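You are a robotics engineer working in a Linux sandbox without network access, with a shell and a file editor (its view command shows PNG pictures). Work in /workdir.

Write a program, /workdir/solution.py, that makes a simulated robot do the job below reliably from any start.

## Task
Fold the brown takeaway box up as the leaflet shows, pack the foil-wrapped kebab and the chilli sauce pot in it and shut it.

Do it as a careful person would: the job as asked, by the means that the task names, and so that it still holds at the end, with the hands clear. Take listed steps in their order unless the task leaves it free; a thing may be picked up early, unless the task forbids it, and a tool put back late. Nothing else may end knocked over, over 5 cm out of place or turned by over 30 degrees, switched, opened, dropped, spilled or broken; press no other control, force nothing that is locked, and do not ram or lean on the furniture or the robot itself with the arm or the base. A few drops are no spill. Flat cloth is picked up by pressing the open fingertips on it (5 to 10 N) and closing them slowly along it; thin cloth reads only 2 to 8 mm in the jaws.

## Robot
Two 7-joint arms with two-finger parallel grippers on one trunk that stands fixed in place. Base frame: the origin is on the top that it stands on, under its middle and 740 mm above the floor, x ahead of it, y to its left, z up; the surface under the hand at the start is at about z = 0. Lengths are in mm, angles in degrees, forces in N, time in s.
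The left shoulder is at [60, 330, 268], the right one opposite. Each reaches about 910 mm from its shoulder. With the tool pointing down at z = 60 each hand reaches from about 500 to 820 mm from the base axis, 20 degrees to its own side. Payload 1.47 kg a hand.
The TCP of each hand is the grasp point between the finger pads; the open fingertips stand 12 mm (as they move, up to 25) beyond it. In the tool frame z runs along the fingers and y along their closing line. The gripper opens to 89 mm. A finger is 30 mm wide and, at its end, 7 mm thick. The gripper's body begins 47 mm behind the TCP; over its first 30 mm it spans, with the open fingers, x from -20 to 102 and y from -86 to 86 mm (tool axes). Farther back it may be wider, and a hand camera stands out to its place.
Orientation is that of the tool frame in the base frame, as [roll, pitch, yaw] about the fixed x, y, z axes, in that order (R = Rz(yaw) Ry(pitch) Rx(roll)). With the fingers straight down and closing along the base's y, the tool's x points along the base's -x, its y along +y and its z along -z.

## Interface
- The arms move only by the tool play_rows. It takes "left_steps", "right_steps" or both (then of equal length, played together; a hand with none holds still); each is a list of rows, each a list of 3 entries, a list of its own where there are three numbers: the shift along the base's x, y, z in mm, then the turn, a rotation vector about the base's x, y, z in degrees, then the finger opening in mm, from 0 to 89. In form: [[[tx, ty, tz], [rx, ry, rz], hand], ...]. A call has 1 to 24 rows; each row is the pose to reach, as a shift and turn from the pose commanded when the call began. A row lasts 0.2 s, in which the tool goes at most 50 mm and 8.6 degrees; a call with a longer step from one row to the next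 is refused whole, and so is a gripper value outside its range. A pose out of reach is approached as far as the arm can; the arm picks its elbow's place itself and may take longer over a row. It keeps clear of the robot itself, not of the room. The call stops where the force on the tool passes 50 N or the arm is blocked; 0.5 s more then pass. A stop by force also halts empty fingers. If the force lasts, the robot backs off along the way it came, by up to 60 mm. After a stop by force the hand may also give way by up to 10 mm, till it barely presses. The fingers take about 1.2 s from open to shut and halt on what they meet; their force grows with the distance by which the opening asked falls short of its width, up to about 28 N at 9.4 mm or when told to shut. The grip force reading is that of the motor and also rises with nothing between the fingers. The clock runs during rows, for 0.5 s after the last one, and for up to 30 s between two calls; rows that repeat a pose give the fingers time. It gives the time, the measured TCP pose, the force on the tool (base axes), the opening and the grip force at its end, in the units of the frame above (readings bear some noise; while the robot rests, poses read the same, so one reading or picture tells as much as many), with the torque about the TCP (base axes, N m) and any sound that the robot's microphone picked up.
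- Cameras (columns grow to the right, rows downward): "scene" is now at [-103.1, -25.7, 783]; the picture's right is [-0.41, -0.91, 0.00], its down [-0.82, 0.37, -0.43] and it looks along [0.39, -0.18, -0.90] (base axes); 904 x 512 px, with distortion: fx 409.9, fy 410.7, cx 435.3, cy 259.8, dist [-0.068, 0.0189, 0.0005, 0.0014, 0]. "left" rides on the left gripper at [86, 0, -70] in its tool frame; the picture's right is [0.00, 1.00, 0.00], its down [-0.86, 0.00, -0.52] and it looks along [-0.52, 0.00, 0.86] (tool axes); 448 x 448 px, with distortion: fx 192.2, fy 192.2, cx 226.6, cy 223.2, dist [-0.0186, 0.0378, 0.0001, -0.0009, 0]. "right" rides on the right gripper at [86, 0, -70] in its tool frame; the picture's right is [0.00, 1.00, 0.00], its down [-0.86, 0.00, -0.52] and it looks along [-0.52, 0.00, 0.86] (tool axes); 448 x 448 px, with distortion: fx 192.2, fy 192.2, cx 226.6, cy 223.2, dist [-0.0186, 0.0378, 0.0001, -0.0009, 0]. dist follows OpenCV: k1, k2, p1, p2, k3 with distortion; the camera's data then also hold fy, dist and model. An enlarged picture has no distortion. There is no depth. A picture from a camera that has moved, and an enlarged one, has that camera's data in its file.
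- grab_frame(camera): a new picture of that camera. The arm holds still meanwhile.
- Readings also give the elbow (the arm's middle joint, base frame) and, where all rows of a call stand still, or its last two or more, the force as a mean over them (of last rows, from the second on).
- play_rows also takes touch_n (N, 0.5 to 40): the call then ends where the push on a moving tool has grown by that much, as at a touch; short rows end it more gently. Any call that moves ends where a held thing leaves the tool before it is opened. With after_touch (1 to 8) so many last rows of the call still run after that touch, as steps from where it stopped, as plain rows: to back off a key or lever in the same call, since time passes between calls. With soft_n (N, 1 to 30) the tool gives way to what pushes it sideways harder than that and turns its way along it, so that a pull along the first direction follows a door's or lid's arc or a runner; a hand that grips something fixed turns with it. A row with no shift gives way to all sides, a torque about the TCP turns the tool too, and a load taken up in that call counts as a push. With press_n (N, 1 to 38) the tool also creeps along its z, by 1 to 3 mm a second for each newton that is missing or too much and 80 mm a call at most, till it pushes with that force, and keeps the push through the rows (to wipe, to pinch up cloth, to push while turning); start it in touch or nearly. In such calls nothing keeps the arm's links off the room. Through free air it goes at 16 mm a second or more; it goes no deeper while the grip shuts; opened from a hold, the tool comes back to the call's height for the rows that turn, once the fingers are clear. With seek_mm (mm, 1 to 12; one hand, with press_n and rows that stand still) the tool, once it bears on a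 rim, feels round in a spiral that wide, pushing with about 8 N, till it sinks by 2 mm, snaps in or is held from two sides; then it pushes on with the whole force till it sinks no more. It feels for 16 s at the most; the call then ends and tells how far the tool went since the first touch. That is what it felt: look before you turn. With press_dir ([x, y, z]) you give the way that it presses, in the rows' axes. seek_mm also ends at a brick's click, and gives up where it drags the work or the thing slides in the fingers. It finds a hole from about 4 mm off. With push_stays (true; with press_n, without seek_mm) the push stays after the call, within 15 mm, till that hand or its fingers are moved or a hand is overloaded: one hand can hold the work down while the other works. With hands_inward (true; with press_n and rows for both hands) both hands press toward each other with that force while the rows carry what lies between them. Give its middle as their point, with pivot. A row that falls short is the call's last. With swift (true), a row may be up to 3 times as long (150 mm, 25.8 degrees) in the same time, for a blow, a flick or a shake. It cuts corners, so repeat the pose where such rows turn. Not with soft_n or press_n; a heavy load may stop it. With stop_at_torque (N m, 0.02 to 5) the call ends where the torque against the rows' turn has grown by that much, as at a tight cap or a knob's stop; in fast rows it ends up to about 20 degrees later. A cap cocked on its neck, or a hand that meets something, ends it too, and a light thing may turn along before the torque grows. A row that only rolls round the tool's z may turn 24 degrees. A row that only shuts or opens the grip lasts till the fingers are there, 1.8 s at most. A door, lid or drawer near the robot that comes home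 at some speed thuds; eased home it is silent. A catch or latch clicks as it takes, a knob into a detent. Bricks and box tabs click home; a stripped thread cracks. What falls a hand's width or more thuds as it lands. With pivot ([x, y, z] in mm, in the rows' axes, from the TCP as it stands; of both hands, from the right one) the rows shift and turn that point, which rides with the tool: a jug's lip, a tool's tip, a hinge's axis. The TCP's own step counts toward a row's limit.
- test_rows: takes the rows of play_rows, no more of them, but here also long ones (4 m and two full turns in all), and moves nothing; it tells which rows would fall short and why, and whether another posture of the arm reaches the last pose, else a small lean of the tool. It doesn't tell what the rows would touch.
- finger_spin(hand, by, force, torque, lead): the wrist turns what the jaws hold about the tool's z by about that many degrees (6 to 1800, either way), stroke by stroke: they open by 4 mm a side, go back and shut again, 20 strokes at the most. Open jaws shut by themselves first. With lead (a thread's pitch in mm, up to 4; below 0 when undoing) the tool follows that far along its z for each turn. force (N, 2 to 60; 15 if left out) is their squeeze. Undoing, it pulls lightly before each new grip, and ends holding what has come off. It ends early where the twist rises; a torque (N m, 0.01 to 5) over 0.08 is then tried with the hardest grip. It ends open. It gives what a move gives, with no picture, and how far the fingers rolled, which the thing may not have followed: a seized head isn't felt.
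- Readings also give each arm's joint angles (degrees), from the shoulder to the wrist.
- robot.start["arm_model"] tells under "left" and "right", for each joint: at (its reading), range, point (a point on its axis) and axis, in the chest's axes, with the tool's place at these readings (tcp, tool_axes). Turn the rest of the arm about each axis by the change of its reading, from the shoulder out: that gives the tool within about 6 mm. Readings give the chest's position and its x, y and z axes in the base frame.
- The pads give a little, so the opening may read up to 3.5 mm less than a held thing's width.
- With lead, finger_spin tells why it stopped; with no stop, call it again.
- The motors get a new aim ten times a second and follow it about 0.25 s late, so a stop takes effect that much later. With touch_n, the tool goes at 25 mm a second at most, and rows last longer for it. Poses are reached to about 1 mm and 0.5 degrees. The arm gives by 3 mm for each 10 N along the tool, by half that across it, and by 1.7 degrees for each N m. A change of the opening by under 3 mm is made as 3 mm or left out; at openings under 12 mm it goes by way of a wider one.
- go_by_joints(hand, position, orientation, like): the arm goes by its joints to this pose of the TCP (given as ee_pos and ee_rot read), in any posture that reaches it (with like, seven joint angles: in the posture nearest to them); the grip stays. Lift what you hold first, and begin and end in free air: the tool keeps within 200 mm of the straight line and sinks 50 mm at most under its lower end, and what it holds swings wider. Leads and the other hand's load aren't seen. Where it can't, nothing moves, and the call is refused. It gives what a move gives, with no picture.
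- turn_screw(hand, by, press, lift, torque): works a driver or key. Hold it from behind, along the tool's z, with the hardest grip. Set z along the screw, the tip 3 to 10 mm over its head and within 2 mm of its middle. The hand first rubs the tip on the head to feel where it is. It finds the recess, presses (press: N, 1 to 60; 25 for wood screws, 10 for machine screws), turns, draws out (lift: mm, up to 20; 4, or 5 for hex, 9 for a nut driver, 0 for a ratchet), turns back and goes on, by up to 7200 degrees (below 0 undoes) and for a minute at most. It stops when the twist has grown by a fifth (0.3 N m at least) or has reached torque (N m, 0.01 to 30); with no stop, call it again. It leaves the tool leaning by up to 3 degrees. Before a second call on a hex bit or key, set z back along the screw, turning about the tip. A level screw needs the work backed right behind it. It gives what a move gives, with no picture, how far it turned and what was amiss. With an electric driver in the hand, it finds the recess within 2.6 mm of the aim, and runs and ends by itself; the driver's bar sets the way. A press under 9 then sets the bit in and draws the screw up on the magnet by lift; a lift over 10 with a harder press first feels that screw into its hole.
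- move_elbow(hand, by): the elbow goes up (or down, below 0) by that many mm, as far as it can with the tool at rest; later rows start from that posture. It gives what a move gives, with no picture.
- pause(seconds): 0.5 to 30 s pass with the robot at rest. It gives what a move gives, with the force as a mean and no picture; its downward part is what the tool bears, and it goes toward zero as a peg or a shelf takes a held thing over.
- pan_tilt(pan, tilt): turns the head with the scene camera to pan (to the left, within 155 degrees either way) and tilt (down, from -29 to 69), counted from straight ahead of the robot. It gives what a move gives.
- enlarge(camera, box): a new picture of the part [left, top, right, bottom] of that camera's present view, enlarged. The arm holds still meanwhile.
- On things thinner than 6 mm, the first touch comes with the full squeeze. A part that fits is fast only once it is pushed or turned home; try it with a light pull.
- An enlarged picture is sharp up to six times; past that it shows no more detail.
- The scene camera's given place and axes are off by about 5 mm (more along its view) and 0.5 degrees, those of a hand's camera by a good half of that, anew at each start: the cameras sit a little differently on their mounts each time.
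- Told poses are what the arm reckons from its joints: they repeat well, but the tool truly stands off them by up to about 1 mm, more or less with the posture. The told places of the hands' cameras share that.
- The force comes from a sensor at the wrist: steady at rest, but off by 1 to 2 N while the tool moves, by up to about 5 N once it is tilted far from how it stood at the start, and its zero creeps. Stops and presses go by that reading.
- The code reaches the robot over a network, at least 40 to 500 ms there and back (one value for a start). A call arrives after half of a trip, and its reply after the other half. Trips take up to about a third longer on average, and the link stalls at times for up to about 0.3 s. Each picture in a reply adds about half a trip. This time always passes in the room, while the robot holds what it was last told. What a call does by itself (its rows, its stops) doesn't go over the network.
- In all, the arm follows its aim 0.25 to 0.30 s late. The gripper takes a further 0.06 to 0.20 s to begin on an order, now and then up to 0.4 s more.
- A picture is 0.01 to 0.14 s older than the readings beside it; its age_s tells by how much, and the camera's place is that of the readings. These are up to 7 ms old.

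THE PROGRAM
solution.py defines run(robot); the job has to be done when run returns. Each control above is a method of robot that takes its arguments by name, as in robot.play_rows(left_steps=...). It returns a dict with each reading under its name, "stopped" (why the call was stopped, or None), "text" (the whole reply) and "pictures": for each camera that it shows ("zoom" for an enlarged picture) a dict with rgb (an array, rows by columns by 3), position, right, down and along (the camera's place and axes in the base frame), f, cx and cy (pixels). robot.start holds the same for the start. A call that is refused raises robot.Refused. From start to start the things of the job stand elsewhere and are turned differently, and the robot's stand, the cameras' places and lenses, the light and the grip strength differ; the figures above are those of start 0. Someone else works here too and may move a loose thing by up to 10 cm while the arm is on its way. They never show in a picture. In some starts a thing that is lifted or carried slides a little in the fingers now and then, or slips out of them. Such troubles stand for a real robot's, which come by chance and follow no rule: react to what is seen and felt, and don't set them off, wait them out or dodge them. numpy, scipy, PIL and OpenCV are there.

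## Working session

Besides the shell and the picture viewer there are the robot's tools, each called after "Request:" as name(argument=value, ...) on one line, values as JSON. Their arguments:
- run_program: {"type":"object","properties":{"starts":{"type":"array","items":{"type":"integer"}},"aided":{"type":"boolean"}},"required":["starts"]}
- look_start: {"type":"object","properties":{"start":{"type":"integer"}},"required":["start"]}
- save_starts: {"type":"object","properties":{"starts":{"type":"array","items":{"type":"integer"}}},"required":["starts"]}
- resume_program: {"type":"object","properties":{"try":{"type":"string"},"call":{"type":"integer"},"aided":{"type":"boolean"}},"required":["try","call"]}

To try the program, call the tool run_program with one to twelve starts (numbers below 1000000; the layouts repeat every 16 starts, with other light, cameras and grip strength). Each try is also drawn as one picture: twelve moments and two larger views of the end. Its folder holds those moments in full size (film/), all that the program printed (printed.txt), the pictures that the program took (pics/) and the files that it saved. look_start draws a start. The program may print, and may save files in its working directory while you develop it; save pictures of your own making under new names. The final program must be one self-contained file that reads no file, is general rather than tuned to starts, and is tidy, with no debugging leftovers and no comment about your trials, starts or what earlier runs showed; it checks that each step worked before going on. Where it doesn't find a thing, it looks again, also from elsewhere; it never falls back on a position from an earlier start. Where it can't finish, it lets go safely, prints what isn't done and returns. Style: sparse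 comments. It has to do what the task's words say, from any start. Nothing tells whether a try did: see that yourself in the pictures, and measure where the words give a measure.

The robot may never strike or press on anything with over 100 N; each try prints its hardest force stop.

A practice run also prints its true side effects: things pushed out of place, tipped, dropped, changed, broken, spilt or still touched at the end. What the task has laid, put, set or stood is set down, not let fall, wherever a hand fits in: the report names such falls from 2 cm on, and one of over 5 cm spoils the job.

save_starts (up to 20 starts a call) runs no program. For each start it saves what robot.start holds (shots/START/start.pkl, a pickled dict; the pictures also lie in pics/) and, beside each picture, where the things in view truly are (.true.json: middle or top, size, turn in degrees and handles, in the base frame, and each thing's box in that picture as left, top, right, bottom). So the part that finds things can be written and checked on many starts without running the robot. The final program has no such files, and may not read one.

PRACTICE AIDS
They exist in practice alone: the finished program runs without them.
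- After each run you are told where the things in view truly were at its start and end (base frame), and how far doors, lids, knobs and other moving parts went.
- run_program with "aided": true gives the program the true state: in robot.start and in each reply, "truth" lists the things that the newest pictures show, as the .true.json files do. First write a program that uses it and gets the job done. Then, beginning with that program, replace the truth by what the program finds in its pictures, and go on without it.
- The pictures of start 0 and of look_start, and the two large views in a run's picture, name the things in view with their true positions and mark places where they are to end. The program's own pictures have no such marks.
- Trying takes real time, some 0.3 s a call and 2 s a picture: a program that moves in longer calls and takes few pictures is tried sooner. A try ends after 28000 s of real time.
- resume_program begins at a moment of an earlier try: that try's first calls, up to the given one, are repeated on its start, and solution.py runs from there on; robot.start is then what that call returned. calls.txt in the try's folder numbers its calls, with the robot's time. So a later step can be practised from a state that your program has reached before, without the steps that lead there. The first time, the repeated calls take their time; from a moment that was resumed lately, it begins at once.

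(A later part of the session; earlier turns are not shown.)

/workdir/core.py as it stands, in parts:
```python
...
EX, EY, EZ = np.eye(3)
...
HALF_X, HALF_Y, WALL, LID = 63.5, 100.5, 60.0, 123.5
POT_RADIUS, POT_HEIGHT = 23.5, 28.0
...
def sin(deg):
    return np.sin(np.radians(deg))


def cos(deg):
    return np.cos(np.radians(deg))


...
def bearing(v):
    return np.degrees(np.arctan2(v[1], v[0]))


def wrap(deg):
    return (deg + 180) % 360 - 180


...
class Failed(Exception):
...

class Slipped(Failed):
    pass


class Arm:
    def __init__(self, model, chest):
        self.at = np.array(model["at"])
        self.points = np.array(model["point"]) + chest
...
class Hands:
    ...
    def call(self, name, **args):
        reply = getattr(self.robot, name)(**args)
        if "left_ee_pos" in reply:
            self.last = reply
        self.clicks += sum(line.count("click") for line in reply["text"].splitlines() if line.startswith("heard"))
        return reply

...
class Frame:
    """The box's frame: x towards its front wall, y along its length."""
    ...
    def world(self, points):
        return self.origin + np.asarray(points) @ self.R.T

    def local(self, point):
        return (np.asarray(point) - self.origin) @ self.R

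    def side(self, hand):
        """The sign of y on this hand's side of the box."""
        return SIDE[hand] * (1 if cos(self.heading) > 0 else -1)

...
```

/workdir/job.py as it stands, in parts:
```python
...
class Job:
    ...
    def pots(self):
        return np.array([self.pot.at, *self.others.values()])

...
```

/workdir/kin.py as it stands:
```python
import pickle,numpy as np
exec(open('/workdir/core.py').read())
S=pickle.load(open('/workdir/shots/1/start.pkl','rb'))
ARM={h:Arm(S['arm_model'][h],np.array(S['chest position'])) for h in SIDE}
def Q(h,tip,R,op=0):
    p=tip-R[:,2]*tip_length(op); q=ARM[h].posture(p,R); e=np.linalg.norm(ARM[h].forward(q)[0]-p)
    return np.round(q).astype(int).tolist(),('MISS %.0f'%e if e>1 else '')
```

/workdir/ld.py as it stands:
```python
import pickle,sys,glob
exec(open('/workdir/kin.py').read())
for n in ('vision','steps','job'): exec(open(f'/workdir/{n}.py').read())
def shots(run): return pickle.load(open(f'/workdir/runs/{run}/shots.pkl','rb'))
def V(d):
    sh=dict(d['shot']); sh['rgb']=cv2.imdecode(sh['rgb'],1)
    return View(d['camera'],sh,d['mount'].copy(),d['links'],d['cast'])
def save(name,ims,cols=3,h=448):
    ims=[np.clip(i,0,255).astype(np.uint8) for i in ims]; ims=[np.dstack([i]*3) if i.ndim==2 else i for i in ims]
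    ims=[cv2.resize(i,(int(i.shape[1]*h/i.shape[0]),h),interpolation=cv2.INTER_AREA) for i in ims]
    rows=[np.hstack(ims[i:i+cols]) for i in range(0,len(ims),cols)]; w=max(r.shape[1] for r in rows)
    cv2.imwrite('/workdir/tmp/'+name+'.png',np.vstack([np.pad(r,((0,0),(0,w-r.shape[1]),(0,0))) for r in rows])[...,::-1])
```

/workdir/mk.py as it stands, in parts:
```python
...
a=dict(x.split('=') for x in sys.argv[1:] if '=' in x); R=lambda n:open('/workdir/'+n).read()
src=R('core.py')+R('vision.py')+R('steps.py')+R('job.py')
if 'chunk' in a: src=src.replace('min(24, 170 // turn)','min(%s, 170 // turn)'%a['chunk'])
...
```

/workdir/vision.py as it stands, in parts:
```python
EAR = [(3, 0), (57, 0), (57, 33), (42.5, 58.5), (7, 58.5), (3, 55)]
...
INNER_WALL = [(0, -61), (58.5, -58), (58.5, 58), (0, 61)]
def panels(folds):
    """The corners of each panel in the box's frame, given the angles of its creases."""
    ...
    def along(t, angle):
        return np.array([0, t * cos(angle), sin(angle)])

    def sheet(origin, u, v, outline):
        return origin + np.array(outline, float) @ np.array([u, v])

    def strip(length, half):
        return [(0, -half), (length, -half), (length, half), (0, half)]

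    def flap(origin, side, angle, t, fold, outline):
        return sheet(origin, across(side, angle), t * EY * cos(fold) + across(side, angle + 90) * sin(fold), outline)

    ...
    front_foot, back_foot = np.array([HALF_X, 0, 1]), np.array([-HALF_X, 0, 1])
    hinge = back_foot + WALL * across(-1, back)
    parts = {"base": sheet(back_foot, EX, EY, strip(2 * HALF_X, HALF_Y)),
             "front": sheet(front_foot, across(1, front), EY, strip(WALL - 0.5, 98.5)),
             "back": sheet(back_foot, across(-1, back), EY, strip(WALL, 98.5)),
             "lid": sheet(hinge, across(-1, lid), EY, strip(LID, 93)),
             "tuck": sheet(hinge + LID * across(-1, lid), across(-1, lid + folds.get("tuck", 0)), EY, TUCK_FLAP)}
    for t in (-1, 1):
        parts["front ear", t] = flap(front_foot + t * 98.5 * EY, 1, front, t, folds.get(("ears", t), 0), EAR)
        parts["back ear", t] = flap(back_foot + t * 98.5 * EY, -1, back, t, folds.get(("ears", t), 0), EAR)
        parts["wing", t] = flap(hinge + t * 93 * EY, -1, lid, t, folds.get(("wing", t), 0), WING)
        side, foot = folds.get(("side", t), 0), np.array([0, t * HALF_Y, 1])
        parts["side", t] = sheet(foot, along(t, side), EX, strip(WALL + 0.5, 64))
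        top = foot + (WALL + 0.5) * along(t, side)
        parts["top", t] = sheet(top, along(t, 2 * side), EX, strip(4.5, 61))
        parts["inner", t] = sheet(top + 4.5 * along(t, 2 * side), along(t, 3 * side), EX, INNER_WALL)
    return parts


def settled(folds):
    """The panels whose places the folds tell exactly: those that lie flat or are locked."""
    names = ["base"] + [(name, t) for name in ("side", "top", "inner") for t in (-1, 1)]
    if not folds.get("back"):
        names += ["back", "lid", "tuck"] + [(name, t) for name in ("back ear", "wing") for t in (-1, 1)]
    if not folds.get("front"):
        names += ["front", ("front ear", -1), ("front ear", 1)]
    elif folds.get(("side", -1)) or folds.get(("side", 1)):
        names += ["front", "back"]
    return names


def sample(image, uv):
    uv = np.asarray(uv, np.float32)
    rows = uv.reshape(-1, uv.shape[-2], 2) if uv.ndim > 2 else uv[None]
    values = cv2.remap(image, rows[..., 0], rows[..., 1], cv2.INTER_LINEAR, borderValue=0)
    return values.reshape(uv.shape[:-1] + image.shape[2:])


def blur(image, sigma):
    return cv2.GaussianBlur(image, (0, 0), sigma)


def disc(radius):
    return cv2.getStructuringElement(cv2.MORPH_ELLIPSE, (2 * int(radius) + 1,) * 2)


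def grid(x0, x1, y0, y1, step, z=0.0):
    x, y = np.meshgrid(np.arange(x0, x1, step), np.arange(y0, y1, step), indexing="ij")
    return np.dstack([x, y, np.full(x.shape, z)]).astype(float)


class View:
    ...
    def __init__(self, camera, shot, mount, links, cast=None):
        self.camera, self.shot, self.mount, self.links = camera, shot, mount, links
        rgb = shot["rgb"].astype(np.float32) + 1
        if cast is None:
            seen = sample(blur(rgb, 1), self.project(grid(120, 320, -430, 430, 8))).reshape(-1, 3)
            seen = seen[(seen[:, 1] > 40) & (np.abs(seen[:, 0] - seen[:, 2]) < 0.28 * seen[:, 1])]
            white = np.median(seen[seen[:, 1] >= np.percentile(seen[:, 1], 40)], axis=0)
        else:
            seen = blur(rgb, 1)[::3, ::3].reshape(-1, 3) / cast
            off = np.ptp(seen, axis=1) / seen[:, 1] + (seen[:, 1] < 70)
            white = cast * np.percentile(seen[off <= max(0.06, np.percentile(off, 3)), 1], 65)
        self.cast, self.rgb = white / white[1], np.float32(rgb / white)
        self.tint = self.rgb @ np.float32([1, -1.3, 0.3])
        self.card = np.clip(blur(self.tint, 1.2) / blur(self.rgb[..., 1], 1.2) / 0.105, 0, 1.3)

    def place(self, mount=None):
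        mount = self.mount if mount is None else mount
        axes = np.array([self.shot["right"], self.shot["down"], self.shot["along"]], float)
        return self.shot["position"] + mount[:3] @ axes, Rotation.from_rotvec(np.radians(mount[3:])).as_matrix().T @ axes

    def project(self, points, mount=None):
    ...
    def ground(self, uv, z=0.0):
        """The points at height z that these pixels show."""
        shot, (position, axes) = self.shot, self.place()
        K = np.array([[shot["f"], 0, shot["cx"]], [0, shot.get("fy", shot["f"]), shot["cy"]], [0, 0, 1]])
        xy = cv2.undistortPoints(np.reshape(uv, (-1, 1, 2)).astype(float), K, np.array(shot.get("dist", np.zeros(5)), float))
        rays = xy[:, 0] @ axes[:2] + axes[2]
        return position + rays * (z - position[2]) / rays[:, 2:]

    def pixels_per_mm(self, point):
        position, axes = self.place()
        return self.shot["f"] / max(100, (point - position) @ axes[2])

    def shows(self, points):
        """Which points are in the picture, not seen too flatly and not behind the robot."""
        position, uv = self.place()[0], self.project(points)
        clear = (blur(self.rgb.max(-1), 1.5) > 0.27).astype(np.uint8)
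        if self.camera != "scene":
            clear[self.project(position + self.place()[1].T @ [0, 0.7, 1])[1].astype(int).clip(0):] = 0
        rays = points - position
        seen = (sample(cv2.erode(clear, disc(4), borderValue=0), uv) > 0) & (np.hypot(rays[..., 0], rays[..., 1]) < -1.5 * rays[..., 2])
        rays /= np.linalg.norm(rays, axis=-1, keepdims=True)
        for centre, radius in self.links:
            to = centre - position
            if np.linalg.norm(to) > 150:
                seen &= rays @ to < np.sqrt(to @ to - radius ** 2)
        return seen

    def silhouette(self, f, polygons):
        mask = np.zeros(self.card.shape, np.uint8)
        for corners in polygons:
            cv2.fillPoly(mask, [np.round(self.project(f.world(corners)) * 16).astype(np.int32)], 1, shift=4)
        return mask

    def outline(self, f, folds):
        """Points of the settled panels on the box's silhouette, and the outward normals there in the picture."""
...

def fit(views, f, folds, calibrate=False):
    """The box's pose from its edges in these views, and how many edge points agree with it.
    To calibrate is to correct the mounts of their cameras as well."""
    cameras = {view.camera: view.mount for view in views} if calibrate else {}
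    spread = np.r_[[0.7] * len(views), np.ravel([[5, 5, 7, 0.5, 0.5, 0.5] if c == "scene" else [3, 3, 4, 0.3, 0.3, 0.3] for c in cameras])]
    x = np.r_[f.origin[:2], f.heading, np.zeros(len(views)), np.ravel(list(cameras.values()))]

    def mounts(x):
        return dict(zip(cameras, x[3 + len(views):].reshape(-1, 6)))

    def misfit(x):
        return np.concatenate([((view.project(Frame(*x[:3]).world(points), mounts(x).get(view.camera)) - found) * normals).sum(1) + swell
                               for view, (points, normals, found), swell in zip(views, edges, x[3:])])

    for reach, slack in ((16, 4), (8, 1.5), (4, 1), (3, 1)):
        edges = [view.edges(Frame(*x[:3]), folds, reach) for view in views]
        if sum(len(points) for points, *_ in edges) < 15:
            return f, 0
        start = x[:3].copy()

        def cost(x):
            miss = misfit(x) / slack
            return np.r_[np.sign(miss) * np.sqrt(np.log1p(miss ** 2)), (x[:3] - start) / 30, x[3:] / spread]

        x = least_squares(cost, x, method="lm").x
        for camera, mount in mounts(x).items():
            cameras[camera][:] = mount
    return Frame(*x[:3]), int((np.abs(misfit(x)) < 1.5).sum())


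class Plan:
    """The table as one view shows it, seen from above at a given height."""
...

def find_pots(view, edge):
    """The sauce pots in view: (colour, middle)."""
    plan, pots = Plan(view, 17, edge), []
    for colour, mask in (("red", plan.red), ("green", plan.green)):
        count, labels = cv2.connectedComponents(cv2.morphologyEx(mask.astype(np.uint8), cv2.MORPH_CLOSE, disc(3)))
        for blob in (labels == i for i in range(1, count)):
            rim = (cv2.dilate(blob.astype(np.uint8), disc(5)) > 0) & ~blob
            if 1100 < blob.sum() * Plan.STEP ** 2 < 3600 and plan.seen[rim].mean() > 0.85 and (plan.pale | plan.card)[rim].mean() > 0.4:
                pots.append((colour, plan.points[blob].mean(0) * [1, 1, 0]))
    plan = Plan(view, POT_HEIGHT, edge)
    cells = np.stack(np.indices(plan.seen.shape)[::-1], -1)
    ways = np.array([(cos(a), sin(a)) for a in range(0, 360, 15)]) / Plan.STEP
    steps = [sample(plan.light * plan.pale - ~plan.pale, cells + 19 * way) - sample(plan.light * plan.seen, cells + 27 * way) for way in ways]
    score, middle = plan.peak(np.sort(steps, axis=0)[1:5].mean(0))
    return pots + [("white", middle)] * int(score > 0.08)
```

View /workdir/tmp/hov.png

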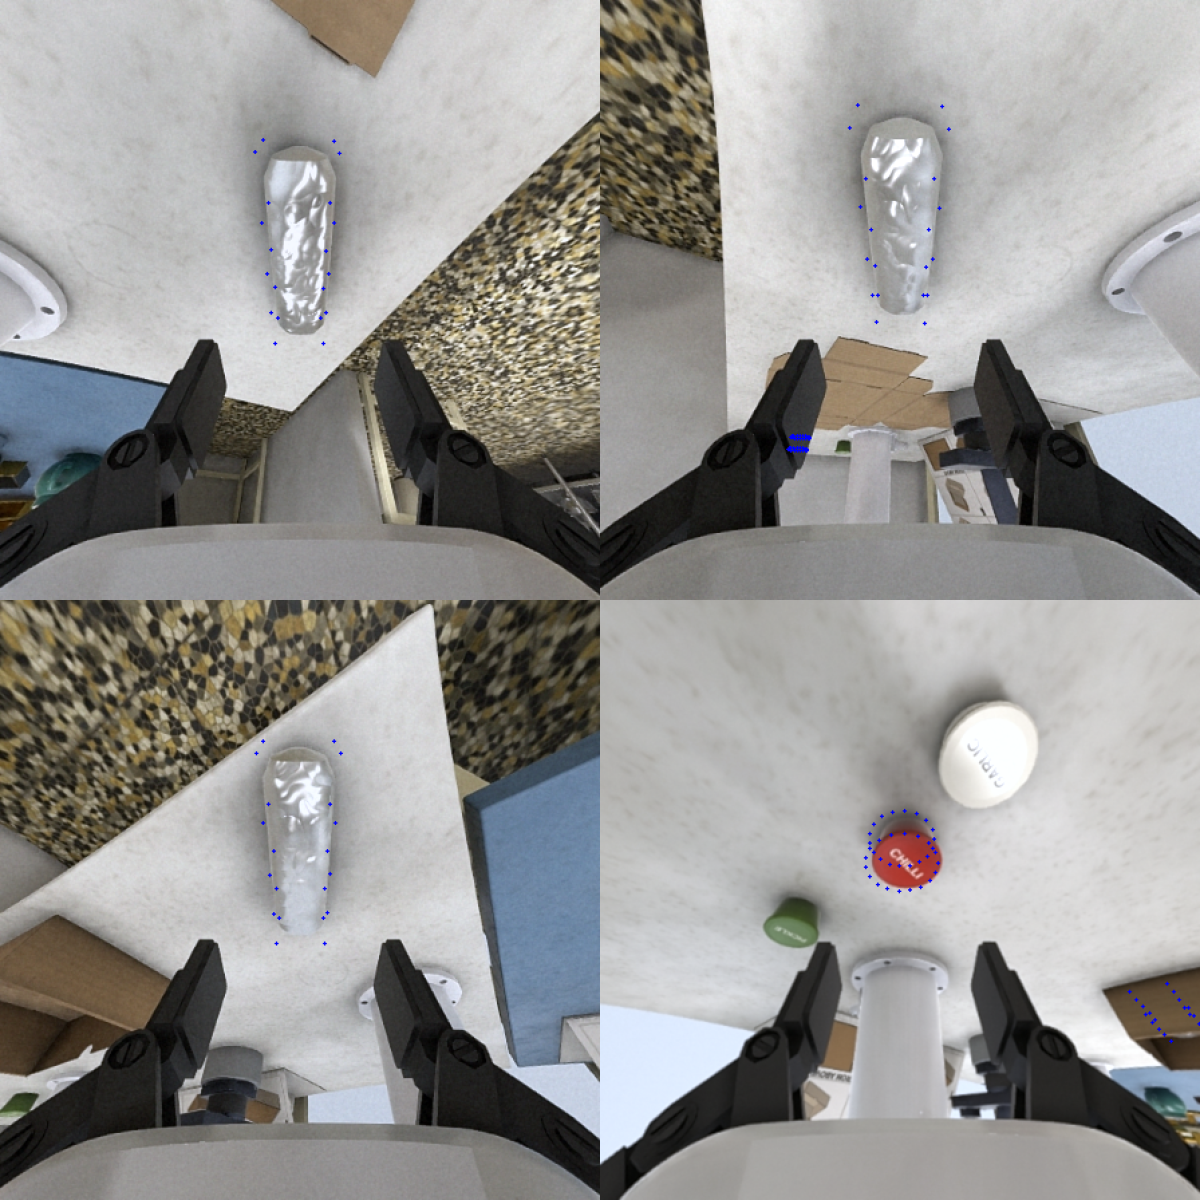

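```bash
cd /workdir && awk '$1>=14 && $1<=39' runs/045_start1/log.txt | sed 's/ q\[[^]]*\]//g; s/ box [^|]*| *| l [^|]*//; s/ c\[.*//' | cut -c1-200; sed -n 14,40p runs/045_start1/calls.txt | cut -c1-150
```

```text
14 grip<swing t28| r [143, -485, 300] f[-0.2, 0.0, 0.2] w70.0 | f[280.0, -190.0, 15.0] y116.0 t0
15 swing<pick t30| r [65, -328, 100] f[-0.1, -0.5, 0.1] w70.0 | f[280.0, -190.0, 15.0] y116.0 t0
16 pick<bring t31| r [66, -328, 100] f[-0.3, 0.0, 0.2] w70.0 | f[280.0, -190.0, 15.0] y116.0 t0
17 pick<bring t32| r [66, -328, 100] f[-0.5, -0.4, 0.2] w70.0 | f[280.0, -190.0, 15.0] y116.0 t0
18 look<pick t32| r [66, -328, 100] f[-0.5, -0.4, 0.2] w70.0 | f[280.0, -190.0, 15.0] y116.0 t0
19 close_on<pick t35| r [69, -325, 42] f[-0.1, -0.6, 0.5] w70.0 | f[273.0, -247.0, 15.0] y117.0 t0
20 close_on<pick t37| r [69, -325, 31] f[-0.2, -0.5, 1.3] w70.0 | f[273.0, -247.0, 15.0] y117.0 t0
21 close_on<pick t38| r [67, -326, 100] f[-0.0, -0.5, 0.1] w70.0 | f[273.0, -247.0, 15.0] y117.0 t0
22 swing<rest t40| r [142, -485, 300] f[0.2, 0.1, 0.2] w70.0 | f[273.0, -247.0, 15.0] y117.0 t0
23 look<pick t40| r [142, -485, 300] f[0.2, 0.1, 0.2] w70.0 | f[273.0, -247.0, 15.0] y117.0 t0
24 look<pick t40| r [142, -485, 300] f[0.2, 0.1, 0.2] w70.0 | f[273.0, -247.0, 15.0] y117.0 t0
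25 look<pick t40| r [142, -485, 300] f[0.2, 0.1, 0.2] w70.0 | f[273.0, -247.0, 15.0] y117.0 t0
26 swing<pick t48| r [57, -385, 100] f[0.1, -0.0, 0.1] w70.0 | f[273.0, -247.0, 15.0] y117.0 t0
27 pick<bring t48| r [57, -385, 100] f[0.2, 0.2, 0.4] w70.0 | f[273.0, -247.0, 15.0] y117.0 t0
28 pick<bring t50| r [57, -385, 100] f[0.1, -0.1, 0.2] w70.0 | f[273.0, -247.0, 15.0] y117.0 t0
29 look<pick t50| r [57, -385, 100] f[0.1, -0.1, 0.2] w70.0 | f[273.0, -247.0, 15.0] y117.0 t0
30 close_on<pick t52| r [56, -385, 42] f[0.3, 0.1, 0.1] w70.0 | f[273.0, -247.0, 15.0] y117.0 t0
31 close_on<pick t55| r [57, -385, 12] f[0.0, 0.0, 0.1] w70.0 | f[273.0, -247.0, 15.0] y117.0 t0
32 close_on<pick t57| r [58, -387, 17] f[-0.5, 0.1, 1.1] w39.2 | f[273.0, -247.0, 15.0] y117.0 t0
33 bring<make_room t58| r [57, -385, 52] f[-0.2, 0.2, -1.4] w39.2 | f[273.0, -247.0, 55.0] y117.0 t0
34 bring<make_room t61| r [92, -459, 14] f[0.1, 0.1, -1.2] w39.2 | f[310.0, -320.0, 17.0] y150.0 t0
35 bring<make_room t62| r [92, -458, 26] f[0.1, 0.3, -1.2] w39.2 | f[310.0, -320.0, 29.0] y150.0 t0
36 touch<bring t66| r [93, -458, 12] f[-0.1, -0.3, 0.2] w39.2 | f[310.0, -320.0, 15.0] y150.0 t0
37 bring<make_room t67| r [93, -458, 11] f[0.1, -0.2, 0.3] w48.0 | f[310.0, -320.0, 15.0] y150.0 t0
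38 bring<make_room t68| r [92, -458, 100] f[0.2, -0.2, 0.2] w48.0 | f[310.0, -320.0, 15.0] y150.0 t0
39 swing<rest t70| r [142, -485, 300] f[0.1, -0.3, -0.1] w48.0 | f[310.0, -320.0, 15.0] y150.0 t0
14 28.0 s play_rows
15 30.4 s go_by_joints
16 31.2 s play_rows
17 32.3 s pause
18 32.4 s grab_frame
19 35.3 s play_rows
20 36.9 s play_rows
21 38.1 s play_rows
22 40.5 s go_by_joints
23 40.6 s grab_frame
24 40.8 s grab_frame
25 41.0 s grab_frame
26 47.6 s go_by_joints
27 48.4 s play_rows
28 49.5 s pause
29 49.6 s grab_frame
30 52.5 s play_rows
31 54.7 s play_rows
32 56.7 s play_rows
33 58.0 s play_rows
34 61.2 s play_rows
35 62.0 s play_rows
36 65.9 s play_rows
37 67.1 s play_rows
38 68.3 s play_rows
39 69.7 s go_by_joints
40 70.0 s enlarge
```

```bash
cd /workdir
cat > /tmp/c.py <<'E'
exec(open('/workdir/ld.py').read())
ims=[]
for d in shots('049_start1'):
    print(d['n'],d['camera'],end='; ')
    if d['n'] in (238,239,259,260,292,311,312,329,330):
        v=V(d); im=np.clip(v.rgb*220,0,255).astype(np.uint8).copy(); c=np.dstack([np.clip(v.card*200,0,255)]*3)
        if d['camera']=='scene': im=im[:,150:750]; c=c[:,150:750]
        ims+=[im,c] if d['n'] in(259,311,329) else [im]
save('hov',ims,4,360)
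E
python3 /tmp/c.py
```

```text
155 scene; 176 scene; 177 left; 187 scene; 188 right; 210 scene; 211 right; 213 scene; 214 right; 218 scene; 219 left; 220 right; 225 right; 238 scene; 239 left; 240 right; 245 left; 259 scene; 260 left; 261 right; 273 scene; 274 right; 292 scene; 293 left; 294 right; 299 scene; 300 right; 311 scene; 312 right; 329 scene; 330 left; 331 right; 
```

View /workdir/tmp/hov.png

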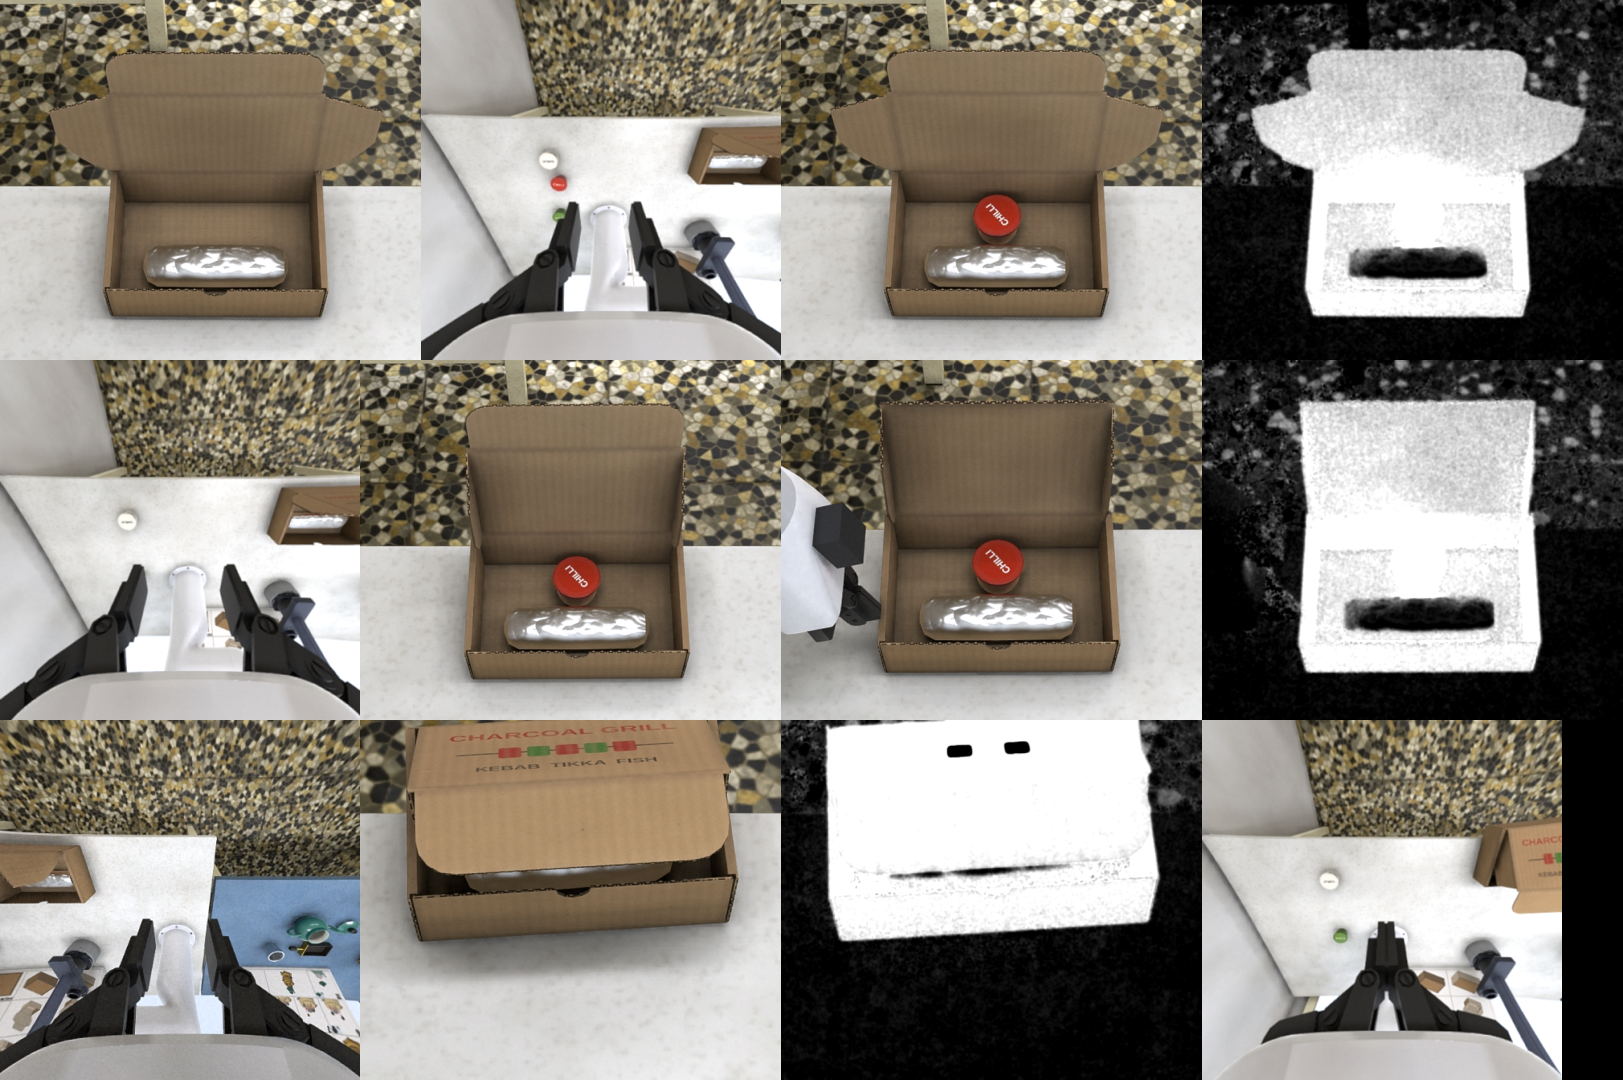

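```bash
cd /workdir && python3 - <<'E'
s=open('vision.py').read()
s=s.replace('''def fit(views, f, folds, calibrate=False):
    """The box's pose from its edges in these views, and how many edge points agree with it.
    To calibrate is to correct the mounts of their cameras as well."""
''','''def fit(views, f, folds, calibrate=False, freedom=30):
    """The box's pose from its edges in these views, and the share of its visible outline that agrees with it.
    To calibrate is to correct the mounts of their cameras as well."""
''')
s=s.replace("""        start = x[:3].copy()

""","""
""")
s=s.replace("(x[:3] - start) / 30,","(x[:3] - start) / [freedom, freedom, 30],")
s=s.replace("""    x = np.r_[f.origin[:2], f.heading, np.zeros(len(views)), np.ravel(list(cameras.values()))]
""","""    start = np.r_[f.origin[:2], f.heading]
    x = np.r_[start, np.zeros(len(views)), np.ravel(list(cameras.values()))]
""")
s=s.replace("""    return Frame(*x[:3]), int((np.abs(misfit(x)) < 1.5).sum())
""","""    f = Frame(*x[:3])
    visible = sum(view.shows(f.world(view.outline(f, folds)[0])).sum() for view in views)
    return f, (np.abs(misfit(x)) < 1.5).sum() / max(30, visible)


def likeness(views, f, options):
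    \"\"\"How well each set of folds explains where the views show card, in square mm.\"\"\"
    scores = np.zeros(len(options))
    for view in views:
        uv = np.stack(np.indices(view.card.shape)[::-1], -1)[::3, ::3]
        seen = view.shows(view.ground(uv).reshape(*uv.shape[:2], 3))
        weight = seen * (2 * view.card[::3, ::3].clip(0, 1) - 1) * (3 / view.pixels_per_mm(f.origin)) ** 2
        scores += [(weight * view.silhouette(f, panels(folds).values())[::3, ::3]).sum() for folds in options]
    return scores
""")
s=s.replace("""folds.get(("ears", t), 0), EAR)
        parts["back ear", t] = flap(back_foot + t * 98.5 * EY, -1, back, t, folds.get(("ears", t), 0), EAR)""","""folds.get(("front ear", t), 0), EAR)
        parts["back ear", t] = flap(back_foot + t * 98.5 * EY, -1, back, t, folds.get(("back ear", t), 0), EAR)""")
open('vision.py','w').write(s)
E
cat >> ld.py <<'E'
def fixfolds(fo):
    fo=dict(fo)
    for t in(-1,1):
        if ('ears',t) in fo: fo['front ear',t]=fo['back ear',t]=fo.pop(('ears',t))
    return fo
def groups(run):
    G=[]
    for d in shots(run):
        d['folds']=fixfolds(d['folds'])
        if d['camera']=='scene' and 'dist' not in d['shot']: G.append([d])
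        elif G and d['camera']!='scene' and d['n']==G[-1][-1]['n']+1: G[-1].append(d)
    return G
E
cat > /tmp/d.py <<'E'
exec(open('/workdir/ld.py').read())
import time
rng=np.random.default_rng(0)
for run in ('045_start1','049_start1'):
  for G in groups(run):
    d=G[0]
    if run[2]=='5' and d['n']>160: break
    views=[V(x) for x in G]; g=Frame(*d['guess']); t0=time.time(); f,sh=fit(views,g,d['folds']); dt=time.time()-t0; out=[]
    for r in (15,25,40,80):
        for k in range(2):
            a=rng.uniform(0,360) if k else g.heading+90*rng.integers(4); h,s2=fit(views,Frame(f.origin[0]+r*cos(a),f.origin[1]+r*sin(a),f.heading+k*rng.uniform(-8,8)),d['folds']); e=np.linalg.norm(h.origin-f.origin)
            out.append('.' if e<1.5 else '%.0f:%.2f'%(e,s2))
    print(d['n'],len(G),'%.2f t%.1f'%(sh,dt),' '.join(out))
E
python3 /tmp/d.py 2>&1 | tail -40
```

```text
5 3 0.13 t0.2 . 14:0.08 . . 15:0.13 31:0.15 61:0.10 119:0.05
40 3 1.01 t0.2 . . . . . 19:0.32 72:0.12 108:0.10
50 2 1.02 t0.1 . . . . . 54:0.09 66:0.19 85:0.08
67 2 0.86 t0.1 . . . . . . 97:0.13 73:0.13
73 2 1.03 t0.2 . . . . 30:0.27 46:0.13 90:0.12 111:0.08
98 2 0.99 t0.1 . . . . . 32:0.20 . 79:0.10
110 2 1.14 t0.1 . . 37:0.25 . 36:0.45 40:0.00 . 80:0.00
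126 2 1.16 t0.1 . . . . 42:0.32 . 88:0.16 80:0.00
137 2 1.34 t0.1 . . . . 47:0.58 . 72:0.27 90:0.10
153 2 1.24 t0.1 . . . . 69:0.23 . 77:0.21 80:0.18
176 2 1.23 t0.1 . . . . . . 90:0.41 80:0.00
187 2 1.12 t0.1 . . . . 4:0.83 36:0.16 68:0.51 .
210 2 1.23 t0.1 . . . . . . 3:0.87 80:0.00
213 2 1.16 t0.1 . . . . 12:0.34 16:0.30 79:0.17 78:0.18
218 3 0.97 t0.2 . . . . . . 80:0.16 80:0.16
238 3 0.96 t0.2 . . . . 4:0.39 31:0.51 52:0.44 80:0.17
259 3 1.00 t0.2 . . . . . 24:0.51 51:0.44 53:0.09
273 2 1.00 t0.1 . . . . 24:0.51 . 74:0.35 80:0.00
292 3 0.98 t0.2 . . . . 22:0.50 . 47:0.48 80:0.00
299 2 1.12 t0.1 . . . . 24:0.50 45:0.40 74:0.40 74:0.42
311 2 1.11 t0.1 . . . . 24:0.57 19:0.37 48:0.62 106:0.14
329 3 0.17 t0.4 . . 21:0.08 . 41:0.24 21:0.08 81:0.94 80:0.00
```

```bash
cd /workdir && cp job.py tmp/job_v1.py && cp steps.py tmp/steps_v3.py && cp vision.py tmp/vision_v1.py && python3 - <<'E'
import re
# ---------------- core
s=open('core.py').read()
s=s.replace('''class Slipped(Failed):
    pass
''','''class Slipped(Failed):
    pass


class Hopeless(Failed):
    pass
''')
s=s.replace('''        reply = getattr(self.robot, name)(**args)
''','''        try:
            reply = getattr(self.robot, name)(**args)
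        except self.robot.Refused as refusal:
            raise Failed(f"{name} was refused: {refusal}")
''')
s=s.replace('''    def side(self, hand):''','''    def near(self, other, mm, degrees):
        return np.linalg.norm(self.origin - other.origin) < mm and abs(wrap(self.heading - other.heading)) < degrees

    def side(self, hand):''')
open('core.py','w').write(s)
# ---------------- vision
s=open('vision.py').read()
s=s.replace('''    names = ["base"] + [(name, t) for name in ("side", "top", "inner") for t in (-1, 1)]
''','''    names = ["base"] + [(name, t) for name in ("side", "top", "inner") for t in (-1, 1) if folds.get(("side", t), 0) % 90 == 0]
''')
s=s.replace('''    elif folds.get(("side", -1)) or folds.get(("side", 1)):''','''    elif 90 in (folds.get(("side", -1)), folds.get(("side", 1))):''')
s=s.replace('''        top = foot + (WALL + 0.5) * along(t, side)
        parts["top", t] = sheet(top, along(t, 2 * side), EX, strip(4.5, 61))
        parts["inner", t] = sheet(top + 4.5 * along(t, 2 * side), along(t, 3 * side), EX, INNER_WALL)
''','''        top, rolled = foot + (WALL + 0.5) * along(t, side), folds.get(("inner", t), 0)
        parts["top", t] = sheet(top, along(t, side + rolled), EX, strip(4.5, 61))
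        parts["inner", t] = sheet(top + 4.5 * along(t, side + rolled), along(t, side + 2 * rolled), EX, INNER_WALL)
''')
s=s.replace('''/ 0.105, 0, 1.3)
''','''/ 0.105, 0, 1.3)
        clear = (blur(self.rgb.max(-1), 1.5) > 0.27).astype(np.uint8)
        if camera != "scene":
            clear[int(shot["cy"] + 0.7 * shot["f"]):] = 0
        self.clear = cv2.erode(clear, disc(4), borderValue=0)
''')
s=s.replace('''        clear = (blur(self.rgb.max(-1), 1.5) > 0.27).astype(np.uint8)
        if self.camera != "scene":
            clear[self.project(position + self.place()[1].T @ [0, 0.7, 1])[1].astype(int).clip(0):] = 0
        rays = points - position
        seen = (sample(cv2.erode(clear, disc(4), borderValue=0), uv) > 0) & (np.hypot''','''        rays = points - position
        seen = (sample(self.clear, uv) > 0) & (np.hypot''')
s=s.replace('''    return f, (np.abs(misfit(x)) < 1.5).sum() / max(30, visible)''','''    shown = np.concatenate([view.shows(f.world(points)) for view, (points, *_) in zip(views, edges)])
    return f, (shown & (np.abs(misfit(x)) < 1.5)).sum() / max(30, visible)''')
s=s.replace('''def sample(image, uv):
    uv = np.asarray(uv, np.float32)
''','''def sample(image, uv):
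    uv = np.asarray(uv, np.float32)
    if not uv.size:
        return np.zeros(uv.shape[:-1] + image.shape[2:], image.dtype)
''')
s=s.replace('''    plan, pots = Plan(view, 17, edge), []
''','''    plan, pots = Plan(view, POT_HEIGHT - 1, edge), []
''')
s=s.replace('''                pots.append((colour, plan.points[blob].mean(0) * [1, 1, 0]))
    plan = Plan(view, POT_HEIGHT, edge)
''','''                points = plan.points[blob] * [1, 1, 0]
                away = Frame(0, 0, bearing(points.mean(0) - view.place()[0]))
                low, high = np.percentile(away.local(points), (1, 99), axis=0)
                pots.append((colour, away.at(high[0] - POT_RADIUS + 1.5, (low[1] + high[1]) / 2, 0)))
''')
s=s.replace('''def find_pots(''','''def foil_in_box(view, f):
    """The middle and direction of the foil that shows within the box's rim, if any."""
    points = f.world(grid(-56, 57, -92, 93, 2, 24))
    foil = (sample(view.card, view.project(points)) < 0.6) & view.shows(points)
    points = points[cv2.morphologyEx(foil.astype(np.uint8), cv2.MORPH_OPEN, disc(3)) > 0] * [1, 1, 0]
    if 450 < len(points) < 1700:
        return points.mean(0), bearing(np.linalg.eigh(np.cov(points[:, :2].T))[1][:, 1])


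def find_pots(''')
open('vision.py','w').write(s)
E
cat > /tmp/c.py <<'E'
exec(open('/workdir/ld.py').read())
np.set_printoptions(precision=1,suppress=True,linewidth=200)
for run in ('045_start1','049_start1'):
  for d in shots(run):
    if d['n'] in (4,5,6,10,51,238,239,240,245,259,260,261,292,311):
        v=V(d); T=d['truth']; out=[]
        for c,at in find_pots(v,385):
            t=T[{'red':'chilli sauce pot','green':'pickle pot','white':'garlic sauce pot'}[c]]; out.append('%s %s'%(c,at[:2]-t['centre'][:2]))
        if d['n']>230:
            r=foil_in_box(v,Frame(d['box'][0]+1,d['box'][1]-2.8,d['box'][2])); t=T['foil-wrapped kebab']
            if r: out.append('foil %s %.0f'%(r[0][:2]-t['centre'][:2],wrap(2*(r[1]-t['yaw']))/2))
        print(d['n'],d['camera'],out)
E
python3 /tmp/c.py
```

```text
4 scene []
5 scene []
6 left ['red [ 4.4 -5.3]', 'green [ 6.8 -6. ]', 'white [ 2.5 -5. ]']
10 left []
51 left []
238 scene ['foil [-2.  -5.5] 0']
239 left ['red [ 4.4 -4.9]', 'white [ 2.5 -5. ]', 'foil [-2.2  0.6] -1']
240 right ['foil [-2.8 -5. ] -0']
245 left ['red [ 3.8 -1.1]', 'white [ 2.5 -2.5]']
259 scene ['foil [-2.3 -5.7] 0']
260 left ['white [ 2.5 -5. ]', 'foil [-2.8  0.4] 0']
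261 right ['foil [-3.4 -6.1] 0']
292 scene ['foil [-2.  -4.9] -0']
311 scene ['foil [-1.9 -4.9] -0']
```

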